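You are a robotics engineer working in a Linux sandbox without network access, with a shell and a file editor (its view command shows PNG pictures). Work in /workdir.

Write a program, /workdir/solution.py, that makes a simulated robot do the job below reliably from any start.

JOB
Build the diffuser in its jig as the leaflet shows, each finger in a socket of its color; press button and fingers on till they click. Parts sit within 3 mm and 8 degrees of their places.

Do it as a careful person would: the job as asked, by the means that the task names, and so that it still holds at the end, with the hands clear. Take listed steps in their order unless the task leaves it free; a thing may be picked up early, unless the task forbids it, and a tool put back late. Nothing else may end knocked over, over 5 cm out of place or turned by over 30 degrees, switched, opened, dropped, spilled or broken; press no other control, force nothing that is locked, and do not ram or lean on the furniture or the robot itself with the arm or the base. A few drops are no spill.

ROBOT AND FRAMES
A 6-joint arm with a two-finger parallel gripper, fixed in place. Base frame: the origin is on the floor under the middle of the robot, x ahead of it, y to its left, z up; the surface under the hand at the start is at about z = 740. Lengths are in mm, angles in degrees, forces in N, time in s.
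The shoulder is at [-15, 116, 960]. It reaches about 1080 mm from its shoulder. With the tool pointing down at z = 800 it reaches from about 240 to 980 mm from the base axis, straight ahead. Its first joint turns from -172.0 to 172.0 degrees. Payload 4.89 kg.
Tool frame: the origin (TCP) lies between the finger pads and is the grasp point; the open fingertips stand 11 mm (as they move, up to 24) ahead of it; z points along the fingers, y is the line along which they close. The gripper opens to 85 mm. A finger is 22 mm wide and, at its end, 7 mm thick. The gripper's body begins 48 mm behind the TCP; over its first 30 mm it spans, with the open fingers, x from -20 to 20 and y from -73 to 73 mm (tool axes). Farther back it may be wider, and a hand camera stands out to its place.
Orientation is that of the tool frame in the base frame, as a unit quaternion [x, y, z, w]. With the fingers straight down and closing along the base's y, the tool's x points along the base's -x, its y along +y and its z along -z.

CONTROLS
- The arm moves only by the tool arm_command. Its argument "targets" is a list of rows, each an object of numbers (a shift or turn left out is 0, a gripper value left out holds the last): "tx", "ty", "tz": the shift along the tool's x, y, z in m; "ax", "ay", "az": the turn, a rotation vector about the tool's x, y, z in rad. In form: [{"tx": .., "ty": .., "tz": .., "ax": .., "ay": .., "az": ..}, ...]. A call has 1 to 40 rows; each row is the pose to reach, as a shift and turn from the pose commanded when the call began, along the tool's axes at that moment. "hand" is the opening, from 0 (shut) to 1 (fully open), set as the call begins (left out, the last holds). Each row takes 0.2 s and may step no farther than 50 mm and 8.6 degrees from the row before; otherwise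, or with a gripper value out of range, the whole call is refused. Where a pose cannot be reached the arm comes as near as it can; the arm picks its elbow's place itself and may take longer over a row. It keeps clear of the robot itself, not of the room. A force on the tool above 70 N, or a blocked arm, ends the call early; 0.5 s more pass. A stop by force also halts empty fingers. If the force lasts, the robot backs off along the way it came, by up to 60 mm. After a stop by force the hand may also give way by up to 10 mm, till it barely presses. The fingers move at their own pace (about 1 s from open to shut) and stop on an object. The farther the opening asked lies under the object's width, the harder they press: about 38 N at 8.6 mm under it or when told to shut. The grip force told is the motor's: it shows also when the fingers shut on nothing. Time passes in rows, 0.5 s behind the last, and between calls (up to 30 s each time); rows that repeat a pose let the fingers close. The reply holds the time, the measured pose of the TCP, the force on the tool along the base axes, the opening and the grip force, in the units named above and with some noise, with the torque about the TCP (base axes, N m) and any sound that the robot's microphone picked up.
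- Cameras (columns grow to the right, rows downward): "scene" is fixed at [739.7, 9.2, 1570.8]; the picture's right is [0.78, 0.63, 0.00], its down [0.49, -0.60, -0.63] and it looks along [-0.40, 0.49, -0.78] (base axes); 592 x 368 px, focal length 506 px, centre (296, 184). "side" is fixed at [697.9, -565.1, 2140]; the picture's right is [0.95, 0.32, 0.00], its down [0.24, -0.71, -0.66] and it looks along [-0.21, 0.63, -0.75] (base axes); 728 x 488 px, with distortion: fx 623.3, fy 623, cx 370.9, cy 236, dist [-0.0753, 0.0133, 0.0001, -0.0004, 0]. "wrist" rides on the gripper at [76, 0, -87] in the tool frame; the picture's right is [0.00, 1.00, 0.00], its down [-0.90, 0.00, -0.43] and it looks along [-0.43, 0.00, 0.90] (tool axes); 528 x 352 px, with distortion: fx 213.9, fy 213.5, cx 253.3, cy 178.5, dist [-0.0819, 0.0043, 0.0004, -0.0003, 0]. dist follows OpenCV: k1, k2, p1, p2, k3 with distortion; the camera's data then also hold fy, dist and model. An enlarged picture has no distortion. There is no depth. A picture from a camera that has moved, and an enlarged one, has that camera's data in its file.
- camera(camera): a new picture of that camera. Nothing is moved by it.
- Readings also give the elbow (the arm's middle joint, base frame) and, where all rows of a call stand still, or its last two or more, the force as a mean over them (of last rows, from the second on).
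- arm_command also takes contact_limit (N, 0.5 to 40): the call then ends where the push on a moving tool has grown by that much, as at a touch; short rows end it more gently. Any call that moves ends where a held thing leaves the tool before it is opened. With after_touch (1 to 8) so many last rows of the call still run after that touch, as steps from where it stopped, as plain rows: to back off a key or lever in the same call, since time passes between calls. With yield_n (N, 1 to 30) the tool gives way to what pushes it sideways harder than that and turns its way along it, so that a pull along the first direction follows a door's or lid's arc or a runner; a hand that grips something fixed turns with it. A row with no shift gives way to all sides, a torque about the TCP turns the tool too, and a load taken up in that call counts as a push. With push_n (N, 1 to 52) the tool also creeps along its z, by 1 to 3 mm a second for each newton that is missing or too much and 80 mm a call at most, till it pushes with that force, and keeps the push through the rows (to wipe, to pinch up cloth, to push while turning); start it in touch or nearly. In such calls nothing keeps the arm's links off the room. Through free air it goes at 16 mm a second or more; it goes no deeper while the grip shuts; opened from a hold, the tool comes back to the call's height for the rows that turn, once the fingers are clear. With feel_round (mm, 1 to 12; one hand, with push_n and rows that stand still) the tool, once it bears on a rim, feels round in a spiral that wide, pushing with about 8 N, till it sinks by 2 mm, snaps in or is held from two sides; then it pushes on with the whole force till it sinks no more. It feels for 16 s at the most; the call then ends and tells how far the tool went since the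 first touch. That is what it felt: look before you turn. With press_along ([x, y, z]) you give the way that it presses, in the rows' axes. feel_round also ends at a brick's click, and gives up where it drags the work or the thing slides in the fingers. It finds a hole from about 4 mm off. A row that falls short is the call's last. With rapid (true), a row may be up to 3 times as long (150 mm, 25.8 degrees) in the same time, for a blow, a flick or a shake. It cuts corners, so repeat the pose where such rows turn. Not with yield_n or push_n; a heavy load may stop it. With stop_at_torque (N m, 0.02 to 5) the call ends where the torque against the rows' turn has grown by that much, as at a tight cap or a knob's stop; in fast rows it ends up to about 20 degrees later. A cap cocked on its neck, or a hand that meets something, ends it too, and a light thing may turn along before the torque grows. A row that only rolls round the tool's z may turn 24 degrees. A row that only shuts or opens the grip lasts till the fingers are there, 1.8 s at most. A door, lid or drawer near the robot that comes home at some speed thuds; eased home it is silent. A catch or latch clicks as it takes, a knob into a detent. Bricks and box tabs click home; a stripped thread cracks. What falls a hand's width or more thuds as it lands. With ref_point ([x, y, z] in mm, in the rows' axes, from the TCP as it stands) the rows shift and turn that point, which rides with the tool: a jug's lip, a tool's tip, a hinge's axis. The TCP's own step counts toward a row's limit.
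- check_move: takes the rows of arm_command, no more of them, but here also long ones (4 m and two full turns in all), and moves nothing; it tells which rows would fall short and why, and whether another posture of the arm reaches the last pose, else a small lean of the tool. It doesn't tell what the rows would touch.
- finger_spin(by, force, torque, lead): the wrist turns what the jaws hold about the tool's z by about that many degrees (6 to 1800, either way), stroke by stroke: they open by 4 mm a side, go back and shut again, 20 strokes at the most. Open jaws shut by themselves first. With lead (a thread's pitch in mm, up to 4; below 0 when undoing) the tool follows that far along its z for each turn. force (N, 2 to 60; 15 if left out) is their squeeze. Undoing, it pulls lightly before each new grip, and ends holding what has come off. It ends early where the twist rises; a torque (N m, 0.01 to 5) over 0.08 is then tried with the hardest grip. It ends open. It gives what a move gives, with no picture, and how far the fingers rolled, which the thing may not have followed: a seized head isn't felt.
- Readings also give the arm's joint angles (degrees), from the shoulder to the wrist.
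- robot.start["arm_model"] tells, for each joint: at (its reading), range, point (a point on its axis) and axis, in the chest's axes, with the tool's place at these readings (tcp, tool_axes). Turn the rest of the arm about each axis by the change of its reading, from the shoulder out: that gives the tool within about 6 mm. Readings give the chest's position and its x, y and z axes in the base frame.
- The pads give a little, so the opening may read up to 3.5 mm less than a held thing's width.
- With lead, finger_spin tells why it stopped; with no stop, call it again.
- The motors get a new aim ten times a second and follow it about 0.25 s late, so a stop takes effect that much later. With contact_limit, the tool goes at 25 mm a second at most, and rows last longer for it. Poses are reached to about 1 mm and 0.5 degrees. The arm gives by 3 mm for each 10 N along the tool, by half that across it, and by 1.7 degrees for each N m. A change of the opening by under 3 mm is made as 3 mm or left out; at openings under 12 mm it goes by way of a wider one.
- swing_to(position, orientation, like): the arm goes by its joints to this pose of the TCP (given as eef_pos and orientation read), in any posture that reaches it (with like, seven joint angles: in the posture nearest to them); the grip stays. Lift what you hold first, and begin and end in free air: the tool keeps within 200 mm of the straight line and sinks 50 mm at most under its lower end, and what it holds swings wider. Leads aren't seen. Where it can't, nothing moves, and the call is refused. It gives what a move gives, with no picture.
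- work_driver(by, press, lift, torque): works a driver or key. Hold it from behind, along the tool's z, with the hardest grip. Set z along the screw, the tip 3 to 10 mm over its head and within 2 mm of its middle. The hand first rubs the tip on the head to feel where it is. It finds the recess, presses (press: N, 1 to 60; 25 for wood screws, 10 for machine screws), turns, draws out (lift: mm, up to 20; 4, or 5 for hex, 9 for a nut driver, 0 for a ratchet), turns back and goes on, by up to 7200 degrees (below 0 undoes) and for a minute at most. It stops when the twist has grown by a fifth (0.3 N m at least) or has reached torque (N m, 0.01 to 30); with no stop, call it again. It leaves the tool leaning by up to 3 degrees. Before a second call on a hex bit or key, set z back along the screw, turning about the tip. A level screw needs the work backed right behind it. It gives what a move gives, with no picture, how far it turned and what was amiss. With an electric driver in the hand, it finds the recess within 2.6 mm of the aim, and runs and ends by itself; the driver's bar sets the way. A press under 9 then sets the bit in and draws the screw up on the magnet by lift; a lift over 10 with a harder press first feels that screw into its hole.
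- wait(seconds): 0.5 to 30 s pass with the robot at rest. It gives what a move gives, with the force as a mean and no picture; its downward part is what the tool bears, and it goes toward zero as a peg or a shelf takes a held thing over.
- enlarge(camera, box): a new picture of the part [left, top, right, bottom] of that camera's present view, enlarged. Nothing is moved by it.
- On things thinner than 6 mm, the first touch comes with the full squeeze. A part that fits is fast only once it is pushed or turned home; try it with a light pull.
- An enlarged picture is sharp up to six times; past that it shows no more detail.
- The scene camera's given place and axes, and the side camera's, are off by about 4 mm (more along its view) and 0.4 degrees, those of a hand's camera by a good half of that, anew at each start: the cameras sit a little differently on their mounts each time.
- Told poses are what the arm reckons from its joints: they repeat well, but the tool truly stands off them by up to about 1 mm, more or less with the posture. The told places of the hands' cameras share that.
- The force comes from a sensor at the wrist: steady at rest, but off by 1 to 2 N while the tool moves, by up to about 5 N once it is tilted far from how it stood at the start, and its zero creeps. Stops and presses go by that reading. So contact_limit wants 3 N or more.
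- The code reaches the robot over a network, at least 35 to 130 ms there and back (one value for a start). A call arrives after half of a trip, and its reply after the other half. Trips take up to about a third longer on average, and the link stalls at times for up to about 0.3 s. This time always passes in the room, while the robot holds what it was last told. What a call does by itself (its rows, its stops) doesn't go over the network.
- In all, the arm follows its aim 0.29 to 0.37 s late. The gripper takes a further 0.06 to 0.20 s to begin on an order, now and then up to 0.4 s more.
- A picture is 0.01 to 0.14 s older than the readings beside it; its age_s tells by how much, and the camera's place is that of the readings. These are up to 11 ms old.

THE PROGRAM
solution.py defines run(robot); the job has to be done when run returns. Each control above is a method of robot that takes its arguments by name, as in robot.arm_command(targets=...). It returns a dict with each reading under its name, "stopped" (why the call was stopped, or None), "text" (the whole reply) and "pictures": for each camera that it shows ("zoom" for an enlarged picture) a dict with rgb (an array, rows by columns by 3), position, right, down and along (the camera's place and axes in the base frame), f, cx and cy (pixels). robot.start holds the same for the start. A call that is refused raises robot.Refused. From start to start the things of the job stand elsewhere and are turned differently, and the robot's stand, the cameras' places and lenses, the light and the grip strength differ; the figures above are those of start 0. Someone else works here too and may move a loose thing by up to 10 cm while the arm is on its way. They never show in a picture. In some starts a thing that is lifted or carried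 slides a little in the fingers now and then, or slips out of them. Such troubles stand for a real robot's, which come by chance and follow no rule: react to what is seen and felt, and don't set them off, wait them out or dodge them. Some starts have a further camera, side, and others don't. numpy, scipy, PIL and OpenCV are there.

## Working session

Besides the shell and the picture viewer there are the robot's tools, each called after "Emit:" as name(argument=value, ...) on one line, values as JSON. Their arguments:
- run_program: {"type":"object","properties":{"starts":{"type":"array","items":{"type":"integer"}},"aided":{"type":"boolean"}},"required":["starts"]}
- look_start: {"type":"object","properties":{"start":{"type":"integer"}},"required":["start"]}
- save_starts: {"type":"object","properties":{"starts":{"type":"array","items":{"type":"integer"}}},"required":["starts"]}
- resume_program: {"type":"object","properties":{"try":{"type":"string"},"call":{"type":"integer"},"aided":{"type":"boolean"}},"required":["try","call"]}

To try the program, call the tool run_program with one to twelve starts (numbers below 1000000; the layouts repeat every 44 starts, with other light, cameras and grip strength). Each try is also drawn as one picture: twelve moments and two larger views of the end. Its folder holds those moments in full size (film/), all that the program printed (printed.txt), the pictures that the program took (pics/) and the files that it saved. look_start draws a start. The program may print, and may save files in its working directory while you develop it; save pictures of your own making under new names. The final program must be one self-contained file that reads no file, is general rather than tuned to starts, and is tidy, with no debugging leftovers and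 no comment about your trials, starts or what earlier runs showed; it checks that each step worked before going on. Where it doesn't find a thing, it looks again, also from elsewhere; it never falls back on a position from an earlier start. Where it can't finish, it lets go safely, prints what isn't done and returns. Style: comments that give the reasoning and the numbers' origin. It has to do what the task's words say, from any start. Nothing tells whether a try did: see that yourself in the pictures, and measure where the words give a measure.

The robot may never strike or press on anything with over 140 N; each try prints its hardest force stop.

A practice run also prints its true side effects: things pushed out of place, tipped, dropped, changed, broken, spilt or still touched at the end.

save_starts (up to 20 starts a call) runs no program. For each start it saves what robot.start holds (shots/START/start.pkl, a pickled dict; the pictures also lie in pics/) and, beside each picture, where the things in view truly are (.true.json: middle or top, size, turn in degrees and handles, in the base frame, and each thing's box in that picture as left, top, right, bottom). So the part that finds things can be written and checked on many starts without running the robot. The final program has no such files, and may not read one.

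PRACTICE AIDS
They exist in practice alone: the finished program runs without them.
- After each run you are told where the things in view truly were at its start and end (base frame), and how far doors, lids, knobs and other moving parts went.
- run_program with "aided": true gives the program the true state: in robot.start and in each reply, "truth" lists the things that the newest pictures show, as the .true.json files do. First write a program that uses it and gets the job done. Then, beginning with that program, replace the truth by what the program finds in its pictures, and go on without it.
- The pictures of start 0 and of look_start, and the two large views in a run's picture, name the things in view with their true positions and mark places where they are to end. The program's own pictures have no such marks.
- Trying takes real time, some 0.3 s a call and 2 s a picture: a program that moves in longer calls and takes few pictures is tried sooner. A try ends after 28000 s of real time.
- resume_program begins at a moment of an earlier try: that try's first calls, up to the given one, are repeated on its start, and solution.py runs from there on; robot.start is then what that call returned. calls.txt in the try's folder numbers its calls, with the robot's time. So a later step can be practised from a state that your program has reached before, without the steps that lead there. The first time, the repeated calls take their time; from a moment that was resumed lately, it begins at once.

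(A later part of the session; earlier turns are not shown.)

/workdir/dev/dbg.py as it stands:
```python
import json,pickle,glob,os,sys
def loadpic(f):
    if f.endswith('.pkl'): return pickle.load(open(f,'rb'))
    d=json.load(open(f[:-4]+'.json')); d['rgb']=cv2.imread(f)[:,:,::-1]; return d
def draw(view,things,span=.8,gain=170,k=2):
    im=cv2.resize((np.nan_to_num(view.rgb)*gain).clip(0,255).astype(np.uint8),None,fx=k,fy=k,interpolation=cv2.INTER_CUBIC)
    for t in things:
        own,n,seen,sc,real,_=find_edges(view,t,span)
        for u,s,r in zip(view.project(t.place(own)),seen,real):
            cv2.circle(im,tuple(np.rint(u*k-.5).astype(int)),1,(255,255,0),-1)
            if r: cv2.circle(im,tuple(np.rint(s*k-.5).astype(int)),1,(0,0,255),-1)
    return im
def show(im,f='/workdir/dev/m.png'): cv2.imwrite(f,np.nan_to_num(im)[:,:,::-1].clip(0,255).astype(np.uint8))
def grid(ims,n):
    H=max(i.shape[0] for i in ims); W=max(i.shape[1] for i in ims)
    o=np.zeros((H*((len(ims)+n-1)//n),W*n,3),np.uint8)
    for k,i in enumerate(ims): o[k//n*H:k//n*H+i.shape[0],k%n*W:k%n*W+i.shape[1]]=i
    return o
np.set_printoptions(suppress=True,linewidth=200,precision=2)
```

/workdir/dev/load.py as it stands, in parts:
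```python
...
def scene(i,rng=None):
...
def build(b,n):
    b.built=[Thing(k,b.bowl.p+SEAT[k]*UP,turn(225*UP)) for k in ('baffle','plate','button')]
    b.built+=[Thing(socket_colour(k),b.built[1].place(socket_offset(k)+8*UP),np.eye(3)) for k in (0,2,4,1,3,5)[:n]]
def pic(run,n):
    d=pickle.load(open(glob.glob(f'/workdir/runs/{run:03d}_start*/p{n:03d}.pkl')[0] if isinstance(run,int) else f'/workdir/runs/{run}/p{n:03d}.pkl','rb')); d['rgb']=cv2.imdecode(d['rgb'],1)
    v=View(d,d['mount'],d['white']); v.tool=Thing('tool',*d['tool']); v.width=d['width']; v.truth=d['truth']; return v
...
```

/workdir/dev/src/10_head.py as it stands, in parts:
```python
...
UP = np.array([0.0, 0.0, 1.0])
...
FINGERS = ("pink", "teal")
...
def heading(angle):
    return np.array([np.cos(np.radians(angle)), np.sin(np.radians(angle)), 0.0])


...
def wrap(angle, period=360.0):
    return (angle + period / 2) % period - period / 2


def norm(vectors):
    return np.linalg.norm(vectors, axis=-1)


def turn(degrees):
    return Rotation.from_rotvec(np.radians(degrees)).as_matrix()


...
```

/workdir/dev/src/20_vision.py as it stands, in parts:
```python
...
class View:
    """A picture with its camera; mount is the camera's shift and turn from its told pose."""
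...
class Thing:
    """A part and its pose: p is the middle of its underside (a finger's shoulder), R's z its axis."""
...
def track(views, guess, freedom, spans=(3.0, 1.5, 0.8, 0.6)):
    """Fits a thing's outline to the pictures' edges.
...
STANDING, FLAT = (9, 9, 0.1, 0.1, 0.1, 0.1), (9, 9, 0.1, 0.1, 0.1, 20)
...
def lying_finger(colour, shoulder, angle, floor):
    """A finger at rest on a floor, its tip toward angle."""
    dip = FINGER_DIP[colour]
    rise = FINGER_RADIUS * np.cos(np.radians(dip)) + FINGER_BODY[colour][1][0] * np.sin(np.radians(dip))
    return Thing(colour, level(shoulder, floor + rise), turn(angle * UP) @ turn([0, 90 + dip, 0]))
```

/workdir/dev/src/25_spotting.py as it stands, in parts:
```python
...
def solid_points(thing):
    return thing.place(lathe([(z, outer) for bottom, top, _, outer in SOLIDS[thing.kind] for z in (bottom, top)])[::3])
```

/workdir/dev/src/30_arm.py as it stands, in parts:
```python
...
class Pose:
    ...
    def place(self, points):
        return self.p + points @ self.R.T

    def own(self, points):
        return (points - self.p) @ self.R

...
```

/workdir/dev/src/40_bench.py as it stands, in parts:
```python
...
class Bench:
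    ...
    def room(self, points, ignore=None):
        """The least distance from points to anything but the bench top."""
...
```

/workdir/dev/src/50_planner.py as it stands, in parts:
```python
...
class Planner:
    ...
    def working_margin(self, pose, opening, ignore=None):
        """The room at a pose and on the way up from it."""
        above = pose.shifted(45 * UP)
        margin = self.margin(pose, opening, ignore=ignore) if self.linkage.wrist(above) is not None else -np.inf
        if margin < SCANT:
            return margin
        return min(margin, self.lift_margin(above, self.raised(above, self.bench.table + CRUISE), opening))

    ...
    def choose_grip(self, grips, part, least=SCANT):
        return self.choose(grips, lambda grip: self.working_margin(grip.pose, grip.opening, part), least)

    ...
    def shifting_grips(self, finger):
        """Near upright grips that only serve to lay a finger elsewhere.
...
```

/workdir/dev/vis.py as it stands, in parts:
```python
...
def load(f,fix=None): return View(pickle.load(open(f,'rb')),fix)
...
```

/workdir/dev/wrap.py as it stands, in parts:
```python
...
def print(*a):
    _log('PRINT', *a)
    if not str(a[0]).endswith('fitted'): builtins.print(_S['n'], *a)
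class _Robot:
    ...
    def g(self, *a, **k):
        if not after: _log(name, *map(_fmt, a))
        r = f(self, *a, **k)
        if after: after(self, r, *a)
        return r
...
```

```bash
cd /workdir/dev; cat > t7.py <<'E'
exec(open('/workdir/dev/load.py').read())
import collections
rng=np.random.default_rng(1); C=collections.Counter(); pts=[]
for k in range(900):
    i=rng.integers(20); s,b,P=scene(i,rng); b.loose=[]; b.foot=(rng.uniform(-.09,.09),185); build(b,0)
    c=FINGERS[k%2]; m=b.station.place(np.array([rng.uniform(-200,260),rng.uniform(-140,135),0])); a=rng.uniform(0,360)
    f=lying_finger(c,m-10*heading(a),a,740.)
    if b.room(solid_points(f))<2 or norm(m-b.bowl.p)<90: continue
    b.loose=[f]; C['n']+=1
    if P.choose_grip(P.shifting_grips(f),f) is None:
        best=max(P.working_margin(g.pose,g.opening,f) for g in P.shifting_grips(f))
        print(i,c,b.station.own(m)[:2].round(),round(wrap(a+45)),round(norm((f.p-P.linkage.base)[:2])),round(best,1))
print(C)
E
time python3 t7.py
```

```text
5 teal [209. -20.] 57 694 0.8
1 teal [ 92. -21.] 54 693 0.8
Counter({'n': 589})
real	0m16.498s
user	0m16.292s
sys	0m0.396s
```

```bash
cd /workdir/dev; cat > t8.py <<'E'
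exec(open('/workdir/dev/load.py').read())
ims=[]
b=Thing('button',np.array([215.55,465.5,739.72]),np.eye(3))
for n in (66,68): ims.append(draw(pic(10,n),[b],gain=420,k=1))
v=pic(10,73); b2=Thing('button',np.array([457.4,556.0,865.7]),turn(46*UP)); ims.append(draw(v,[b2],gain=600,k=1))
fix=np.load('fix7.npy'); W=np.array([165,172,168.])
vs=[View(loadpic(f'../runs/006_start7/button_{k}.pkl'),fix,W) for k in range(3)]
t=track(vs,Thing('button',np.array([327,406,739.5]),np.eye(3)),STANDING)
for v in vs: ims.append(draw(v,[t],gain=420,k=1))
show(grid(ims,3))
E
python3 t8.py
```

```text
(no output)
```

View /workdir/dev/m.png

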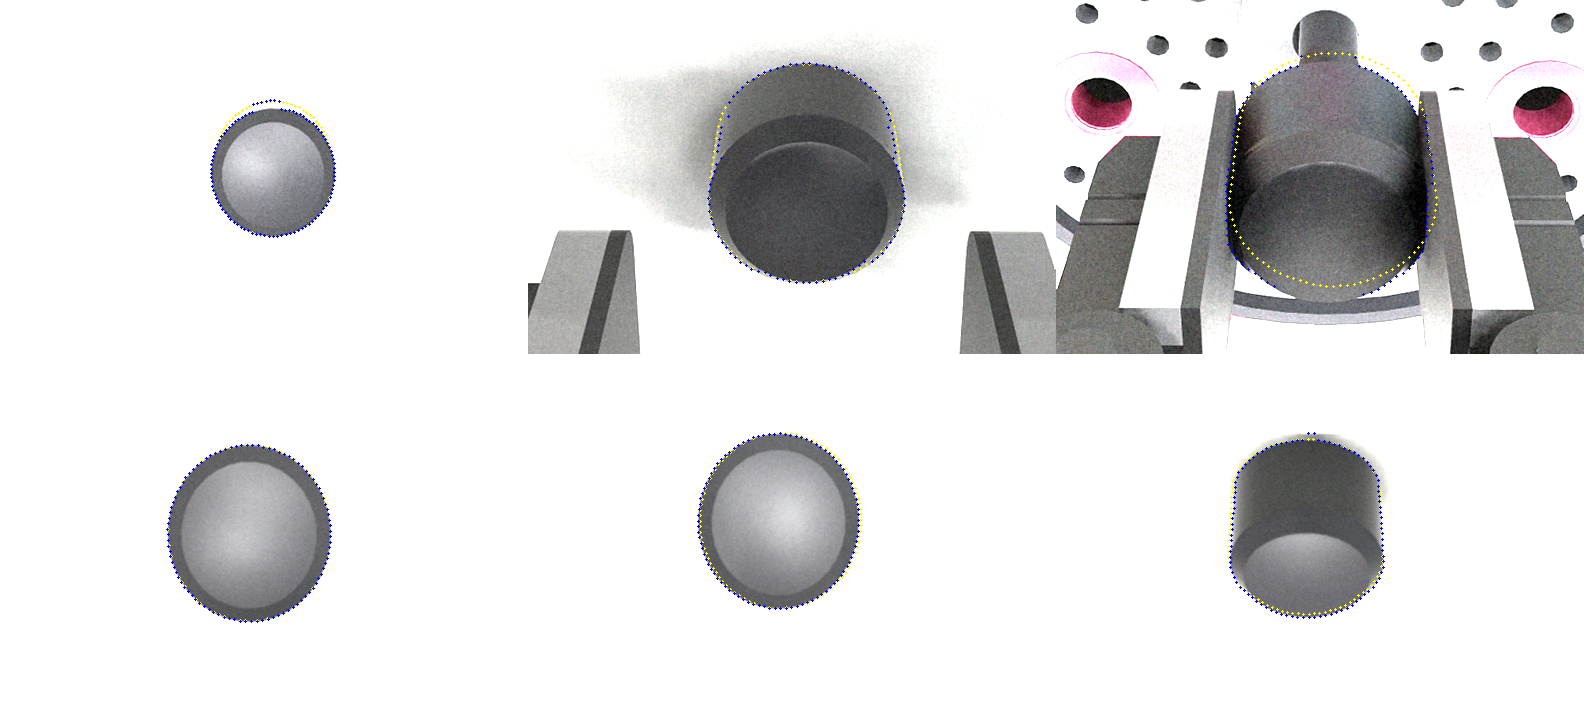

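```bash
cd /workdir/dev; wc -l src/*.py wrap.py load.py; cat mk.sh; cat src/10_head.py src/20_vision.py
```

```text
   92 src/10_head.py
  251 src/20_vision.py
  119 src/25_spotting.py
  209 src/30_arm.py
  114 src/40_bench.py
  187 src/50_planner.py
   75 src/60_eyes.py
  241 src/70_worker.py
  232 src/80_job.py
   64 wrap.py
   44 load.py
 1628 total
#!/bin/sh
cd /workdir/dev; cat src/*.py $1 > ../solution.py; cd /tmp; python3 -m pyflakes /workdir/solution.py 2>/dev/null | head; python3 -c "exec(open('/workdir/solution.py').read())"; date
"""Builds the hair-dryer diffuser in its jig.

The leaflet's order is: bowl (it stands in the jig), air baffle over the post,
face plate, centre button, three long pink fingers, three short teal fingers.

The hand's camera does the measuring; it is first calibrated on the six holes
of the finger rack. Fingers lie on the bench but go in upright, so each one is
taken with a leaning hand, swung upright, stood in the rack, and taken again
from above for a straight push into its socket.

Lengths are in mm, angles in degrees, forces in N. Sizes of parts and of the
station were measured in calibrated close-ups; sizes of the hand come from its
description and from photographs of it.
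"""
import itertools
from dataclasses import dataclass
from functools import cached_property, lru_cache

import cv2
import numpy as np
from scipy import ndimage
from scipy.optimize import least_squares
from scipy.spatial.transform import Rotation

UP = np.array([0.0, 0.0, 1.0])
NOMINAL_TABLE = 740.0       # from the task; refined by the calibration

# Heights are over the bench top.
RACK_TOP, RACK_HALF, RACK_HOLE = 12.0, np.array([41.0, 66.0]), 5.3
RACK_HOLES = np.array([(x, y, RACK_TOP) for y in (-50, 0, 50) for x in (25, -25)])
RIM_TOP, RIM_RADIUS, RIM_INSIDE, POST_TOP = 92.0, 61.4, 58.6, 112.0
JIG_RADIUS = 66.0           # takes in the three legs and the bowl
PLATE_FACE, PLATE_RADIUS, SOCKET_CIRCLE, SOCKET_RING = 8.0, 58.5, 40.0, 9.4
PEG, FINGER_RADIUS = 8.0, 7.0
# Height of each part's underside when it is home.
SEAT = {"baffle": 56.5, "plate": 79.0, "button": 101.5}
FACE_HOME = SEAT["plate"] + PLATE_FACE

# Outlines as (height, radius). A finger's heights count from its shoulder.
FINGER_PEG = {"pink": [(-8, 3.1), (-6.5, 4.4), (0, 4.4)],
              "teal": [(-8, 2.1), (-6.5, 3.4), (0, 3.4)]}
FINGER_BODY = {"pink": [(0, 6.9), (12, 6.9), (24, 5.9), (34, 4.7), (35.6, 3.1)],
               "teal": [(0, 6.9), (11.5, 6.9), (18, 5.7), (23.7, 4.1), (24.7, 2.6)]}
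BUTTON_BODY = [(0, 11), (13, 11), (15.5, 9), (16.9, 5), (17.4, 0.5)]
# The long finger rests on its taper, tip down; the short one lies level.
FINGER_DIP = {"pink": 5.0, "teal": 0.0}
FINGER_TOP = {colour: body[-1][0] for colour, body in FINGER_BODY.items()}
FINGERS = ("pink", "teal")
# What the pads close on in an upright part: its width, how low they may go (3 to 4 mm
# over the flange or floor), and the height of its middle.
HUB = {"baffle": (16, 7.0, 14.0), "plate": (24, 11.0, 16.0), "button": (22, 3.5, 9.0),
       "pink": (14, 3.0, 8.0), "teal": (14, 3.0, 8.0)}
# Things as obstacles: tubes about their axis, as (bottom, top, inner radius, outer radius).
SOLIDS = {"bowl": [(0, SEAT["plate"], 0, JIG_RADIUS), (0, RIM_TOP, RIM_INSIDE, JIG_RADIUS), (0, POST_TOP, 0, 4)],
          "baffle": [(0, 3, 0, 24), (3, 25, 0, 8)],
          "plate": [(0, PLATE_FACE, 0, PLATE_RADIUS), (PLATE_FACE, 22, 0, 12)],
          "button": [(0, 17.4, 0, 11)],
          **{c: [(-PEG, 0, 0, FINGER_PEG[c][-1][1]), (0, FINGER_TOP[c], 0, FINGER_RADIUS)] for c in FINGERS}}
NAMES = {"baffle": "air baffle", "plate": "face plate", "button": "centre button",
         "pink": "long finger", "teal": "short finger"}


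class Setback(Exception):
    """A step did not work out; it may be tried again."""


class GiveUp(Exception):
    """The job cannot be finished."""


def heading(angle):
    return np.array([np.cos(np.radians(angle)), np.sin(np.radians(angle)), 0.0])


def bearing(vector):
    return float(np.degrees(np.arctan2(vector[1], vector[0])))


def wrap(angle, period=360.0):
    return (angle + period / 2) % period - period / 2


def norm(vectors):
    return np.linalg.norm(vectors, axis=-1)


def turn(degrees):
    return Rotation.from_rotvec(np.radians(degrees)).as_matrix()


def level(point, z):
    return np.array([point[0], point[1], z], float)


# ---------------------------------------------------------------- pictures

class View:
    """A picture with its camera; mount is the camera's shift and turn from its told pose."""

    def __init__(self, picture, mount=np.zeros(6), white=np.ones(3)):
        self.told_p = np.array(picture["position"], float)
        axes = np.array([picture["right"], picture["down"], picture["along"]], float).T
        self.told_R = Rotation.from_matrix(axes).as_matrix()
        self.focal = np.array([picture["f"], picture.get("fy") or picture["f"]], float)
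        self.centre = np.array([picture["cx"], picture["cy"]], float)
        self.dist = picture.get("dist")
        self.rgb = (np.asarray(picture["rgb"]) / white).astype(np.float32)
        self.size = np.array(self.rgb.shape[1::-1])
        self.remount(mount)

    def remount(self, mount):
        self.p = self.told_p + self.told_R @ mount[:3]
        self.R = self.told_R @ turn(mount[3:])

    def depth(self, points):
        return (points - self.p) @ self.R[:, 2]

    def project(self, points):
        local = (points - self.p) @ self.R
        x, y = np.moveaxis(local[..., :2] / np.maximum(local[..., 2:], 1e-3), -1, 0)
        if self.dist is not None:
            k1, k2, p1, p2, k3 = self.dist
            rr = np.minimum(x * x + y * y, 3.5)     # the lens model folds back farther out
            k = 1 + k1 * rr + k2 * rr ** 2 + k3 * rr ** 3
            x, y = (x * k + 2 * p1 * x * y + p2 * (rr + 2 * x * x),
                    y * k + 2 * p2 * x * y + p1 * (rr + 2 * y * y))
        return self.centre + self.focal * np.stack([x, y], -1)

    def shows(self, points, margin=0.0):
        pixel = self.project(points)
        return ((pixel > margin) & (pixel < self.size - margin)).all(-1)

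    def sample(self, pixels):
        """Colours at a grid of pixel positions; NaN outside the picture."""
        x, y = np.moveaxis(np.clip(pixels - 0.5, -9, 9999).astype(np.float32), -1, 0)
        return cv2.remap(self.rgb, x.copy(), y.copy(), cv2.INTER_LINEAR, borderValue=(np.nan,) * 3)

    def blank(self, points):
        """Takes what lies behind a convex body out of the picture."""
        hull = cv2.convexHull(np.rint(np.clip(self.project(points), -5e3, 5e3)).astype(np.int32))
        self.rgb[cv2.fillConvexPoly(np.zeros(self.rgb.shape[:2], np.uint8), hull, 1) > 0] = np.nan

    def from_above(self, centre, half, step):
        """The level plane through centre, to scale: its colours and its points."""
        ticks = np.arange(-half, half + step / 2, step)
        x, y = np.meshgrid(ticks, ticks)
        points = centre + np.stack([x, y, 0 * x], -1)
        return self.sample(self.project(points)), points


def tone(rgb, name):
    """How much of a part's colour a pixel has. Pink is told from the red box by its blue."""
    r, g, b = np.moveaxis(rgb, -1, 0)
    if name == "pink":
        return np.minimum(r - g, 3 * (b - g))
    if name == "teal":
        return np.minimum(g - r, b - r)
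    return -g if name == "dark" else g


def purity(rgb, name):
    """Tone apart from brightness: about 0.27 on a finger, under 0.05 on bench and mats."""
    return np.nan_to_num(tone(rgb, name) / (rgb.sum(-1) + 0.1))


def disc(radius):
    return cv2.getStructuringElement(cv2.MORPH_ELLIPSE, (2 * round(radius) + 1,) * 2)


def blobs(mask, points, smallest, largest):
    """The points of each connected patch whose area (mm2) lies within the limits."""
    labels, _ = ndimage.label(mask)
    cell = norm(points[0, 1] - points[0, 0]) ** 2
    found = []
    for number, window in enumerate(ndimage.find_objects(labels), 1):
        patch = points[window][labels[window] == number]
        if smallest <= len(patch) * cell <= largest:
            found.append(patch)
    return found


def dark_spots(rgb, points, across, ratio):
    """Mask of spots up to so many mm across that are darker than all round them."""
    step = norm(points[0, 1] - points[0, 0])
    green = cv2.GaussianBlur(np.nan_to_num(rgb[..., 1]), (0, 0), 0.7)
    ground = cv2.morphologyEx(green, cv2.MORPH_CLOSE, disc(across / 2 / step))
    return (green < ratio * ground) & np.isfinite(rgb[..., 1])


# ------------------------------------------------------ fitting the models

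def lathe(profile, at=(0.0, 0.0)):
    """Points on the circles of a round piece about the z axis."""
    angle = np.linspace(0, 2 * np.pi, 72, endpoint=False)
    return np.concatenate([np.c_[at[0] + r * np.cos(angle), at[1] + r * np.sin(angle), z + 0 * angle]
                           for z, r in profile])


def socket_offset(index):
    """Socket 0 is pink and lies on the plate's x axis; the colours alternate."""
    return SOCKET_CIRCLE * heading(60 * index)


def socket_colour(index):
    return ("pink", "teal")[index % 2]


# A model is a list of convex pieces, each with the tone that is higher inside
# its outline than outside ("any" where that depends on what lies behind).
MODELS = {
    "hole": [(lathe([(0, RACK_HOLE)]), "dark")],
    "bowl": [(lathe([(RIM_TOP, RIM_INSIDE)]), "dark"), (lathe([(RIM_TOP, RIM_RADIUS)]), "any")],
    "baffle": [(lathe([(25, 4.5)]), "dark"), (lathe([(25, 8)]), "any"), (lathe([(0, 24), (3, 24)]), "any")],
    "button": [(lathe(BUTTON_BODY), "dark")],
    "plate": [(lathe([(PLATE_FACE, SOCKET_RING)], socket_offset(k)), socket_colour(k)) for k in range(6)],
    **{c: [(lathe(FINGER_PEG[c]), c), (lathe(FINGER_BODY[c]), c)] for c in FINGERS},
}


@dataclass(eq=False)
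class Thing:
    """A part and its pose: p is the middle of its underside (a finger's shoulder), R's z its axis."""
    kind: str
    p: np.ndarray
    R: np.ndarray
    match: float = 0.0      # share of the model's outline that the picture confirmed

    @property
    def axis(self):
        return self.R[:, 2]

    @property
    def upright(self):
        return self.axis[2] > 0.94

    def moved(self, change):
        """After a shift along and a turn about its own axes."""
        return Thing(self.kind, self.p + self.R @ change[:3], self.R @ turn(change[3:]))

    def place(self, points):
        return self.p + points @ self.R.T

    def own(self, points):
        """Points in its own coordinates."""
        return (points - self.p) @ self.R

    def carried_by(self, tool):
        """From the tool's coordinates to the room's."""
        return Thing(self.kind, tool.place(self.p), tool.R @ self.R, self.match)

    def seen_from(self, tool):
        """From the room's coordinates to the tool's."""
        return Thing(self.kind, tool.own(self.p), tool.R.T @ self.R, self.match)


def outline(view, thing):
    """Points along the model's visible outline: (own coordinates, outward normals, tone) a piece."""
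    pieces = MODELS[thing.kind]
    pixels = [view.project(thing.place(points)).astype(np.float32) for points, _ in pieces]
    hulls = [cv2.convexHull(pixel, returnPoints=False)[:, 0] for pixel in pixels]
    scale = view.focal[0] / view.depth(thing.p)
    for k, (points, name) in enumerate(pieces):
        loop = np.append(hulls[k], hulls[k][0])
        edges = np.diff(pixels[k][loop], axis=0)
        run = np.append(0, np.cumsum(norm(edges)))
        at = np.linspace(0, run[-1], int(np.clip(run[-1] / scale / 0.8, 24, 120)), endpoint=False)
        own = np.stack([np.interp(at, run, column) for column in points[loop].T], -1)
        edge = edges[np.searchsorted(run, at, "right") - 1]
        normals = np.c_[edge[:, 1], -edge[:, 0]] / norm(edge)[:, None]
        pixel = view.project(thing.place(own))
        normals *= np.sign(((pixel - pixel.mean(0)) * normals).sum(1))[:, None]
        keep = np.ones(len(own), bool)
        if thing.kind in FINGERS:           # peg and body each cover a stretch of the other
            other = pixels[1 - k][hulls[1 - k]]
            keep = np.array([cv2.pointPolygonTest(other, tuple(u), True) < -0.4 * scale for u in pixel])
        if keep.any():
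            yield own[keep], normals[keep], name


def find_edges(view, thing, span):
    """Seeks the picture's edge within span mm of each outline point.

    Gives the points, their normals, the edge pixels, px per mm, which are real edges,
    and which are in sight at all.
    """
    found = []
    offsets = np.arange(-span - 1, span + 1.01, 0.05)
    for own, normals, name in outline(view, thing):
        world = thing.place(own)
        scale = view.focal[0] / view.depth(world)
        line = view.project(world)[:, None] + (normals * scale[:, None])[:, None] * offsets[:, None]
        colours = view.sample(line)
        blur = max(0.2, 1.2 / scale.mean()) / 0.05
        slope = -ndimage.gaussian_filter1d(tone(colours, name), blur, axis=1, order=1)
        in_sight = np.isfinite(slope[:, len(offsets) // 2])
        slope = np.nan_to_num(abs(slope) if name == "any" else slope)
        peaks = (slope[:, 1:-1] >= slope[:, :-2]) & (slope[:, 1:-1] > slope[:, 2:])
        best = 1 + (slope[:, 1:-1] * peaks * np.exp(-0.5 * (offsets[1:-1] / span) ** 2)).argmax(1)
        rows = np.arange(len(own))
        # An edge is a step of at least 3.5 % of the bench's white; grain stays under that.
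        step = slope[rows, best] * blur * np.sqrt(2 * np.pi)
        found.append((own, normals, line[rows, best], scale, in_sight & (step > 0.035), in_sight))
    return [np.concatenate(column) for column in zip(*found)]


def track(views, guess, freedom, spans=(3.0, 1.5, 0.8, 0.6)):
    """Fits a thing's outline to the pictures' edges.

    freedom is how far the guess may be off: mm along, then degrees about, its own axes.
    """
    change, freedom = np.zeros(6), np.array(freedom, float)
    for span in spans:
        edges = [find_edges(view, guess.moved(change), span) for view in views]
        real, in_sight = (np.concatenate([e[k] for e in edges]) for k in (4, 5))

        def gaps(trial):
            thing = guess.moved(trial)
            return np.concatenate([((view.project(thing.place(own)) - seen) * normals).sum(1) / scale
                                   for view, (own, normals, seen, scale, _, _) in zip(views, edges)])

        def errors(trial):
            # Far edges belong to something else and count for less and less. Neighbouring
            # points err alike, so each is trusted to 0.5 mm only against the guess.
            gap, soft = gaps(trial)[real], span / 3
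            return np.append(np.sign(gap) * soft * np.sqrt(np.log1p((gap / soft) ** 2)) / 0.5,
                             trial / freedom)

        change = least_squares(errors, change, x_scale=np.minimum(freedom, 1), max_nfev=15).x
    thing = guess.moved(change)
    thing.match = float(np.sum(real & (abs(gaps(change)) < 0.4)) / max(in_sight.sum(), len(real) / 4))
    return thing


# Freedoms of a thing that stands, of a plate, and of a finger that lies (its x is down).
STANDING, FLAT = (9, 9, 0.1, 0.1, 0.1, 0.1), (9, 9, 0.1, 0.1, 0.1, 20)
LYING, FREE = (0.1, 9, 9, 30, 0.2, 0.1), (9, 9, 9, 30, 30, 0.1)


def lying_finger(colour, shoulder, angle, floor):
    """A finger at rest on a floor, its tip toward angle."""
    dip = FINGER_DIP[colour]
    rise = FINGER_RADIUS * np.cos(np.radians(dip)) + FINGER_BODY[colour][1][0] * np.sin(np.radians(dip))
    return Thing(colour, level(shoulder, floor + rise), turn(angle * UP) @ turn([0, 90 + dip, 0]))
```

```bash
cd /workdir/dev; cat src/25_spotting.py src/30_arm.py
```

```text
# ------------------------------------------------- spotting things from afar

def spot_rack(view, table, robot_at):
    """The rack, a 2 x 3 grid of holes in a board paler than its mat, or None."""
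    middle = view.p + view.R[:, 2] * (table + RACK_TOP - view.p[2]) / view.R[2, 2]
    step = max(0.8, 0.7 * view.depth(middle) / view.focal[0])
    rgb, points = view.from_above(middle, 400 * step, step)
    spots = np.reshape([patch.mean(0) for patch in blobs(dark_spots(rgb, points, 24, 0.75), points, 35, 260)], (-1, 3))
    board = np.array([(x, y, RACK_TOP) for x in (-33, 0, 33) for y in (-60, -25, 25, 60)])
    around = np.array([(x, y, 0) for x in (-56, 0, 56) for y in (-82, -25, 25, 82) if x or abs(y) > 80])
    best, best_score = None, 0.0
    for a, b in zip(*np.nonzero(abs(norm(spots[:, None] - spots) - 50) < 4)):
        R = turn((bearing(spots[b] - spots[a]) - 90) * UP)
        if R[:, 1] @ (spots[a] - robot_at) < 0:     # its y axis is the one that leads away from the robot
            continue
        for hole in RACK_HOLES[:4]:
            rack = Thing("rack", spots[a] - R @ hole, R)
            gaps = norm(rack.place(RACK_HOLES)[:, None] - spots)
            hits = gaps.min(1) < 5
            if hits.sum() < 4:                      # fingers may stand in a hole or two
                continue
            pale, dim = (np.nan_to_num(view.sample(view.project(rack.place(grid))[None])[0, :, 1])
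                         for grid in (board, around))
            contrast = np.percentile(pale, 20) / (np.median(dim) + 1e-3)
            score = hits.sum() + min(contrast, 2)
            if contrast > 1.25 and score > best_score:
                seen, own = spots[gaps.argmin(1)][hits], RACK_HOLES[hits]
                twist = np.sum(((seen - seen.mean(0)) @ [1, 1j, 0]) * np.conj((own - own.mean(0)) @ [1, 1j, 0]))
                R_fit = turn(np.degrees(np.angle(twist)) * UP)
                best, best_score = Thing("rack", seen.mean(0) - R_fit @ own.mean(0), R_fit), score
    return best


def spot_plates(rgb, points, floor):
    """Plates, by their ring of pink and teal sockets 40 mm apart."""
    rings = {colour: np.reshape([patch.mean(0) for patch in blobs(purity(rgb, colour) > 0.1, points, 70, 340)], (-1, 3))
             for colour in FINGERS}
    found = []
    for pink in rings["pink"]:
        for teal in rings["teal"][abs(norm(rings["teal"] - pink) - SOCKET_CIRCLE) < 4]:
            for side in (120, -120):
                angle = bearing(teal - pink) + side
                plate = Thing("plate", level(pink - SOCKET_CIRCLE * heading(angle), floor), turn(angle * UP))
                hits = sum(norm((rings[socket_colour(k)] - plate.place(socket_offset(k)))[:, :2]).min() < 6
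                           for k in range(6))
                if hits >= 4 and all(norm(other.p - plate.p) > 30 for other in found):
                    found.append(plate)
    return found


@lru_cache(maxsize=None)
def finger_stencil(colour, angle):
    """A lying finger from above at 1 px a mm, shoulder in the middle: positive on it, negative round it."""
    shape = np.zeros((81, 81), np.uint8)
    finger = lying_finger(colour, np.zeros(3), angle, 0.0)
    for points, _ in MODELS[colour]:
        corners = np.rint((finger.place(points)[:, :2] + 40) * 16).astype(np.int32)
        cv2.fillConvexPoly(shape, cv2.convexHull(corners), 1, shift=4)
    border = cv2.dilate(shape, disc(3)) - shape
    return ((shape - 0.6 * border) / shape.sum()).astype(np.float32)


def spot_fingers(rgb, points, colour, floor):
    """Lying fingers in a top view at 1 px a mm. A patch may hold several that touch."""
    labels, _ = ndimage.label(purity(rgb, colour) > 0.12)
    found = []
    for number, window in enumerate(ndimage.find_objects(labels), 1):
        window = tuple(slice(max(side.start - 5, 0), side.stop + 5) for side in window)
        mask, places = (labels[window] == number).astype(np.float32), points[window]
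        while 150 < mask.sum() < 1900:      # from half a short finger to three long ones
            scores = [cv2.filter2D(mask, -1, finger_stencil(colour, angle), borderType=cv2.BORDER_CONSTANT)
                      for angle in range(0, 360, 10)]
            k, row, column = np.unravel_index(np.argmax(scores), np.shape(scores))
            if scores[k][row, column] < 0.55:
                break
            found.append(lying_finger(colour, places[row, column], 10 * k, floor))
            mask[distance_to(found[-1], places) < 2] = 0
    return found


def spot_standing_fingers(view, holes):
    """Fingers that stand in these holes: their colour shows all along the axis."""
    found = []
    for hole in holes:
        for colour in FINGERS:
            pixels = view.project(hole + np.linspace(0, FINGER_TOP[colour], 8)[:, None] * UP)
            if np.mean(purity(view.sample(pixels[None]), colour) > 0.12) > 0.8:
                found.append(Thing(colour, hole, np.eye(3)))
    return found


def spot_round(rgb, points, kind, floor):
    """The black button, or the baffle by its bore (64 mm2) in a pale hub."""
    across, ratio, smallest, largest = {"button": (40, 0.55, 300, 750), "baffle": (13, 0.5, 30, 100)}[kind]
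    colourless = np.maximum(purity(rgb, "pink"), purity(rgb, "teal")) < 0.12
    if kind == "baffle":
        colourless = ndimage.binary_erosion(colourless, disc(4))
    return [Thing(kind, level(patch.mean(0), floor), np.eye(3))
            for patch in blobs(dark_spots(rgb, points, across, ratio) & colourless, points, smallest, largest)
            if norm(patch - patch.mean(0)).max() < 1.6 * np.sqrt(len(patch) / np.pi)]


def box_distance(excess):
    """Signed distance from a box, given by how much points exceed it along each axis."""
    return norm(np.maximum(excess, 0)) + np.minimum(excess.max(-1), 0)


def distance_to(thing, points):
    own = thing.own(points)
    r, z = norm(own[..., :2]), own[..., 2]
    return np.min([box_distance(np.stack([np.maximum(r - outer, inner - r) if inner else r - outer,
                                          np.maximum(bottom - z, z - top)], -1))
                   for bottom, top, inner, outer in SOLIDS[thing.kind]], axis=0)


def solid_points(thing):
    return thing.place(lathe([(z, outer) for bottom, top, _, outer in SOLIDS[thing.kind] for z in (bottom, top)])[::3])


# ------------------------------------------------------------ hand and arm

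FULL_OPENING, PAD_HALF = 85.0, 11.0
CAMERA_AT = np.array([76.0, 0.0, -87.0])
TIP_LINE = 0.06     # the fingertips show from 3.5 degrees under the camera's axis on


@dataclass(frozen=True, eq=False)
class Pose:
    """A tool pose with the closing line level.

    yaw is the heading of the camera's side; it is not wrapped, so that a move
    never turns through the last joint's stop. tilt swings the fingers toward
    that heading, which lifts the camera.
    """
    p: np.ndarray
    yaw: float
    tilt: float = 0.0

    @cached_property
    def R(self):
        ahead = heading(self.yaw)
        return np.c_[ahead, np.cross(-UP, ahead), -UP] @ turn([0, self.tilt, 0])

    def shifted(self, shift):
        return Pose(self.p + shift, self.yaw, self.tilt)

    def at(self, point):
        return Pose(np.array(point, float), self.yaw, self.tilt)

    def place(self, points):
        return self.p + points @ self.R.T

    def own(self, points):
        return (points - self.p) @ self.R

    def line_to(self, goal, step=45.0, angle=8.0):
        """Evenly spaced poses up to goal; the defaults stay under a row's 50 mm and 8.6 degrees."""
        swing = np.hypot(goal.yaw - self.yaw, goal.tilt - self.tilt)
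        count = max(1, int(np.ceil(max(norm(goal.p - self.p) / step, swing / angle))))
        return [Pose(self.p + t * (goal.p - self.p), self.yaw + t * (goal.yaw - self.yaw),
                     self.tilt + t * (goal.tilt - self.tilt)) for t in np.arange(1, count + 1) / count]


def tip_lead(opening):
    """How far the fingertips stand ahead of the TCP; they swing on 57.5 mm links (checked by touch)."""
    return np.sqrt(57.5 ** 2 - (opening / 2 - 5.7) ** 2) - 33.4


def tip_drop(opening, tilt):
    """How far the pads' lowest corner lies under the TCP."""
    return tip_lead(opening) * np.cos(np.radians(tilt)) + PAD_HALF * abs(np.sin(np.radians(tilt)))


def box_points(low, high, spacing):
    ticks = [np.linspace(a, b, int(np.ceil((b - a) / spacing)) + 1) for a, b in zip(low, high)]
    return np.stack(np.meshgrid(*ticks), -1).reshape(-1, 3)


@lru_cache(maxsize=None)
def hand_points(opening):
    """Points over the hand's surface in tool coordinates: (the pads' ends, all the rest)."""
    gap, tip = opening / 2, tip_lead(opening)
    pad = box_points([-PAD_HALF, gap, tip - 8], [PAD_HALF, gap + 7, tip], 4)
    # Sections of a finger as (z, half width, inner y, outer y), from pad to housing.
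    sections = np.array([(tip - 8, 11, gap, gap + 14), (tip - 36, 12, gap, gap + 15),
                         (tip - 48, 20, gap, gap + 31), (-68, 20, 10, max(66, gap + 31)),
                         (-92, 20, 10, max(66, gap + 31))])
    links = []
    for z in np.arange(sections[0, 0], sections[-1, 0], -7):
        half, inner, outer = (np.interp(-z, -sections[:, 0], sections[:, k]) for k in (1, 2, 3))
        links += [(x, y, z) for x in (-half, 0, half) for y in (inner, (inner + outer) / 2, outer)]
    mirror = np.array([1, -1, 1])
    housing = lathe([(-64, 22)] + [(z, 39) for z in range(-85, -200, -22)])[::4]
    camera = CAMERA_AT + box_points([-14, -14, -27], [14, 14, 1], 14) @ turn([0, -25.5, 0]).T
    back_box = box_points([-58, -13, -122], [-36, 13, -72], 13)
    return np.r_[pad, pad * mirror], np.r_[links, links * mirror, housing, camera, back_box]


class Linkage:
    """Closed-form reach of the elbow-up arm, with its lengths taken from the arm model."""

    def __init__(self, start):
        model = start["arm_model"]
        chest = np.array(start["chest position"], float)
        points, tcp = chest + np.array(model["point"]), chest + np.array(model["tcp"])
        self.base = points[0]
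        out, side = heading(model["at"][0]), heading(model["at"][0] + 90)
        flat = [np.array([(p - self.base) @ out, p[2]]) for p in points]
        self.upper, self.fore = norm(flat[3] - flat[1]), norm(flat[4] - flat[3])
        self.offset = (points[6] - self.base) @ side
        self.tool = (tcp - points[5]) @ np.array(model["tool_axes"])[2]
        wrist = tcp - self.tool * np.array(model["tool_axes"])[2]
        self.link = norm(wrist - points[5])

    def homeward(self, point):
        """The yaw with the last joint in mid-range: the camera faces the robot."""
        return bearing(point - self.base) + 172

    def wrist(self, pose):
        """Middles of the three wrist housings, or None if the pose is out of easy reach."""
        x, _, z = pose.R.T
        last = pose.p - self.tool * z
        spoke = (last - self.base)[:2]
        if norm(spoke) < 1.3 * self.offset:
            return None
        swing = bearing(spoke) - np.degrees(np.arcsin(self.offset / norm(spoke)))
        side = heading(swing + 90)
        link = np.cross(side, z)
        if norm(link) < 0.45:       # within 27 degrees of the wrist's singular pose
            return None
        link /= norm(link)
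        middle = last + self.link * link
        span = np.hypot((middle - self.base) @ heading(swing), middle[2] - self.base[2])
        bend = (span ** 2 - self.upper ** 2 - self.fore ** 2) / (2 * self.upper * self.fore)
        roll = np.degrees(np.arctan2(np.cross(link, x) @ z, link @ x))
        # The elbow's range is 2 to 164 degrees and the last joint's +-175; keep inside.
        if not np.cos(np.radians(152)) < bend < np.cos(np.radians(11)) or abs(roll) > 169:
            return None
        return np.array([last, middle, middle - self.offset * side])


class Arm:
    """Sends poses as rows and keeps track of the commanded pose that rows count from."""

    def __init__(self, robot):
        self.robot = robot
        self.reading = robot.start
        self.linkage = Linkage(robot.start)
        self.opening = self.width
        self.clicked = False
        self.pose = Pose(self.p, self.linkage.homeward(self.p))
        self.resume_from_reading()

    @property
    def p(self):
        return np.array(self.reading["eef_pos"], float)

    @property
    def width(self):
        return float(self.reading["gripper_width"])

    @property
    def force(self):
        return np.array(self.reading["contact_force"], float)

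    @property
    def tool(self):
        """The pose as read; it lies up to 1 mm off the commanded one."""
        return Thing("tool", self.p, Rotation.from_quat(self.reading["orientation"]).as_matrix())

    def resume_from_reading(self):
        self.R = self.tool.R
        yaw = self.pose.yaw + wrap(bearing(self.R[:, 1]) + 90 - self.pose.yaw)
        self.pose = Pose(self.p, yaw, float(np.degrees(np.arctan2(self.R[:, 2] @ heading(yaw), -self.R[2, 2]))))

    def rows(self, poses):
        return [dict(zip(("tx", "ty", "tz", "ax", "ay", "az"),
                         map(float, np.r_[(pose.p - self.pose.p) @ self.R / 1000,
                                          Rotation.from_matrix(self.R.T @ pose.R).as_rotvec()])))
                for pose in poses]

    def send(self, poses, **options):
        """Runs the poses; False if the arm was stopped or fell short on the way."""
        for first in range(0, len(poses), 40):
            part = poses[first:first + 40]
            self.reading = self.robot.arm_command(targets=self.rows(part), **options)
            heard = [line for line in self.reading["text"].splitlines() if line.startswith("heard")]
            self.clicked |= any("snap" in line or "click" in line for line in heard)
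            # A load bends the arm off its aim; without one, such a gap means that it fell short.
            short = norm(self.p - part[-1].p) > 3.5 and norm(self.force) < 6 and first + 40 >= len(poses)
            if self.reading["stopped"] or short or "out of reach" in self.reading["text"]:
                self.stopped_on(part)
                return False
            self.pose, self.R = part[-1], part[-1].R
        return True

    def stopped_on(self, poses):
        """After a touch the commanded pose lies on the rows' line, else it is the measured one."""
        way = poses[-1].p - self.pose.p
        if "lies on" in self.reading["text"] and norm(way) > 0:
            self.pose = self.pose.shifted(way * ((self.p - self.pose.p) @ way) / (way @ way))
        else:
            self.resume_from_reading()

    def set_hand(self, opening):
        """Opens to so many mm, or shuts with 0. The call lasts till the fingers are there."""
        if opening == 0 or abs(opening - self.width) > 1:
            self.send([self.pose], hand=opening / FULL_OPENING)
        self.opening = self.width

    def slide(self, point, step=12.0):
        """A short straight move that ends at rest."""
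        goal = self.pose.at(point)
        return self.send(self.pose.line_to(goal, step) + [goal])

    def feel(self, point, limit, step=5.0):
        """Goes straight toward point; True if it met a push of limit N on the way."""
        return not self.send(self.pose.line_to(self.pose.at(point), step), contact_limit=limit)

    def centre_on(self, point):
        """Takes out the sideways part of the arm's standing error, as far as joint friction lets it."""
        for _ in range(3):
            error = level(point - self.p, 0)
            if norm(error) < 0.55:
                break
            self.slide(self.pose.p + 0.8 * error)
```

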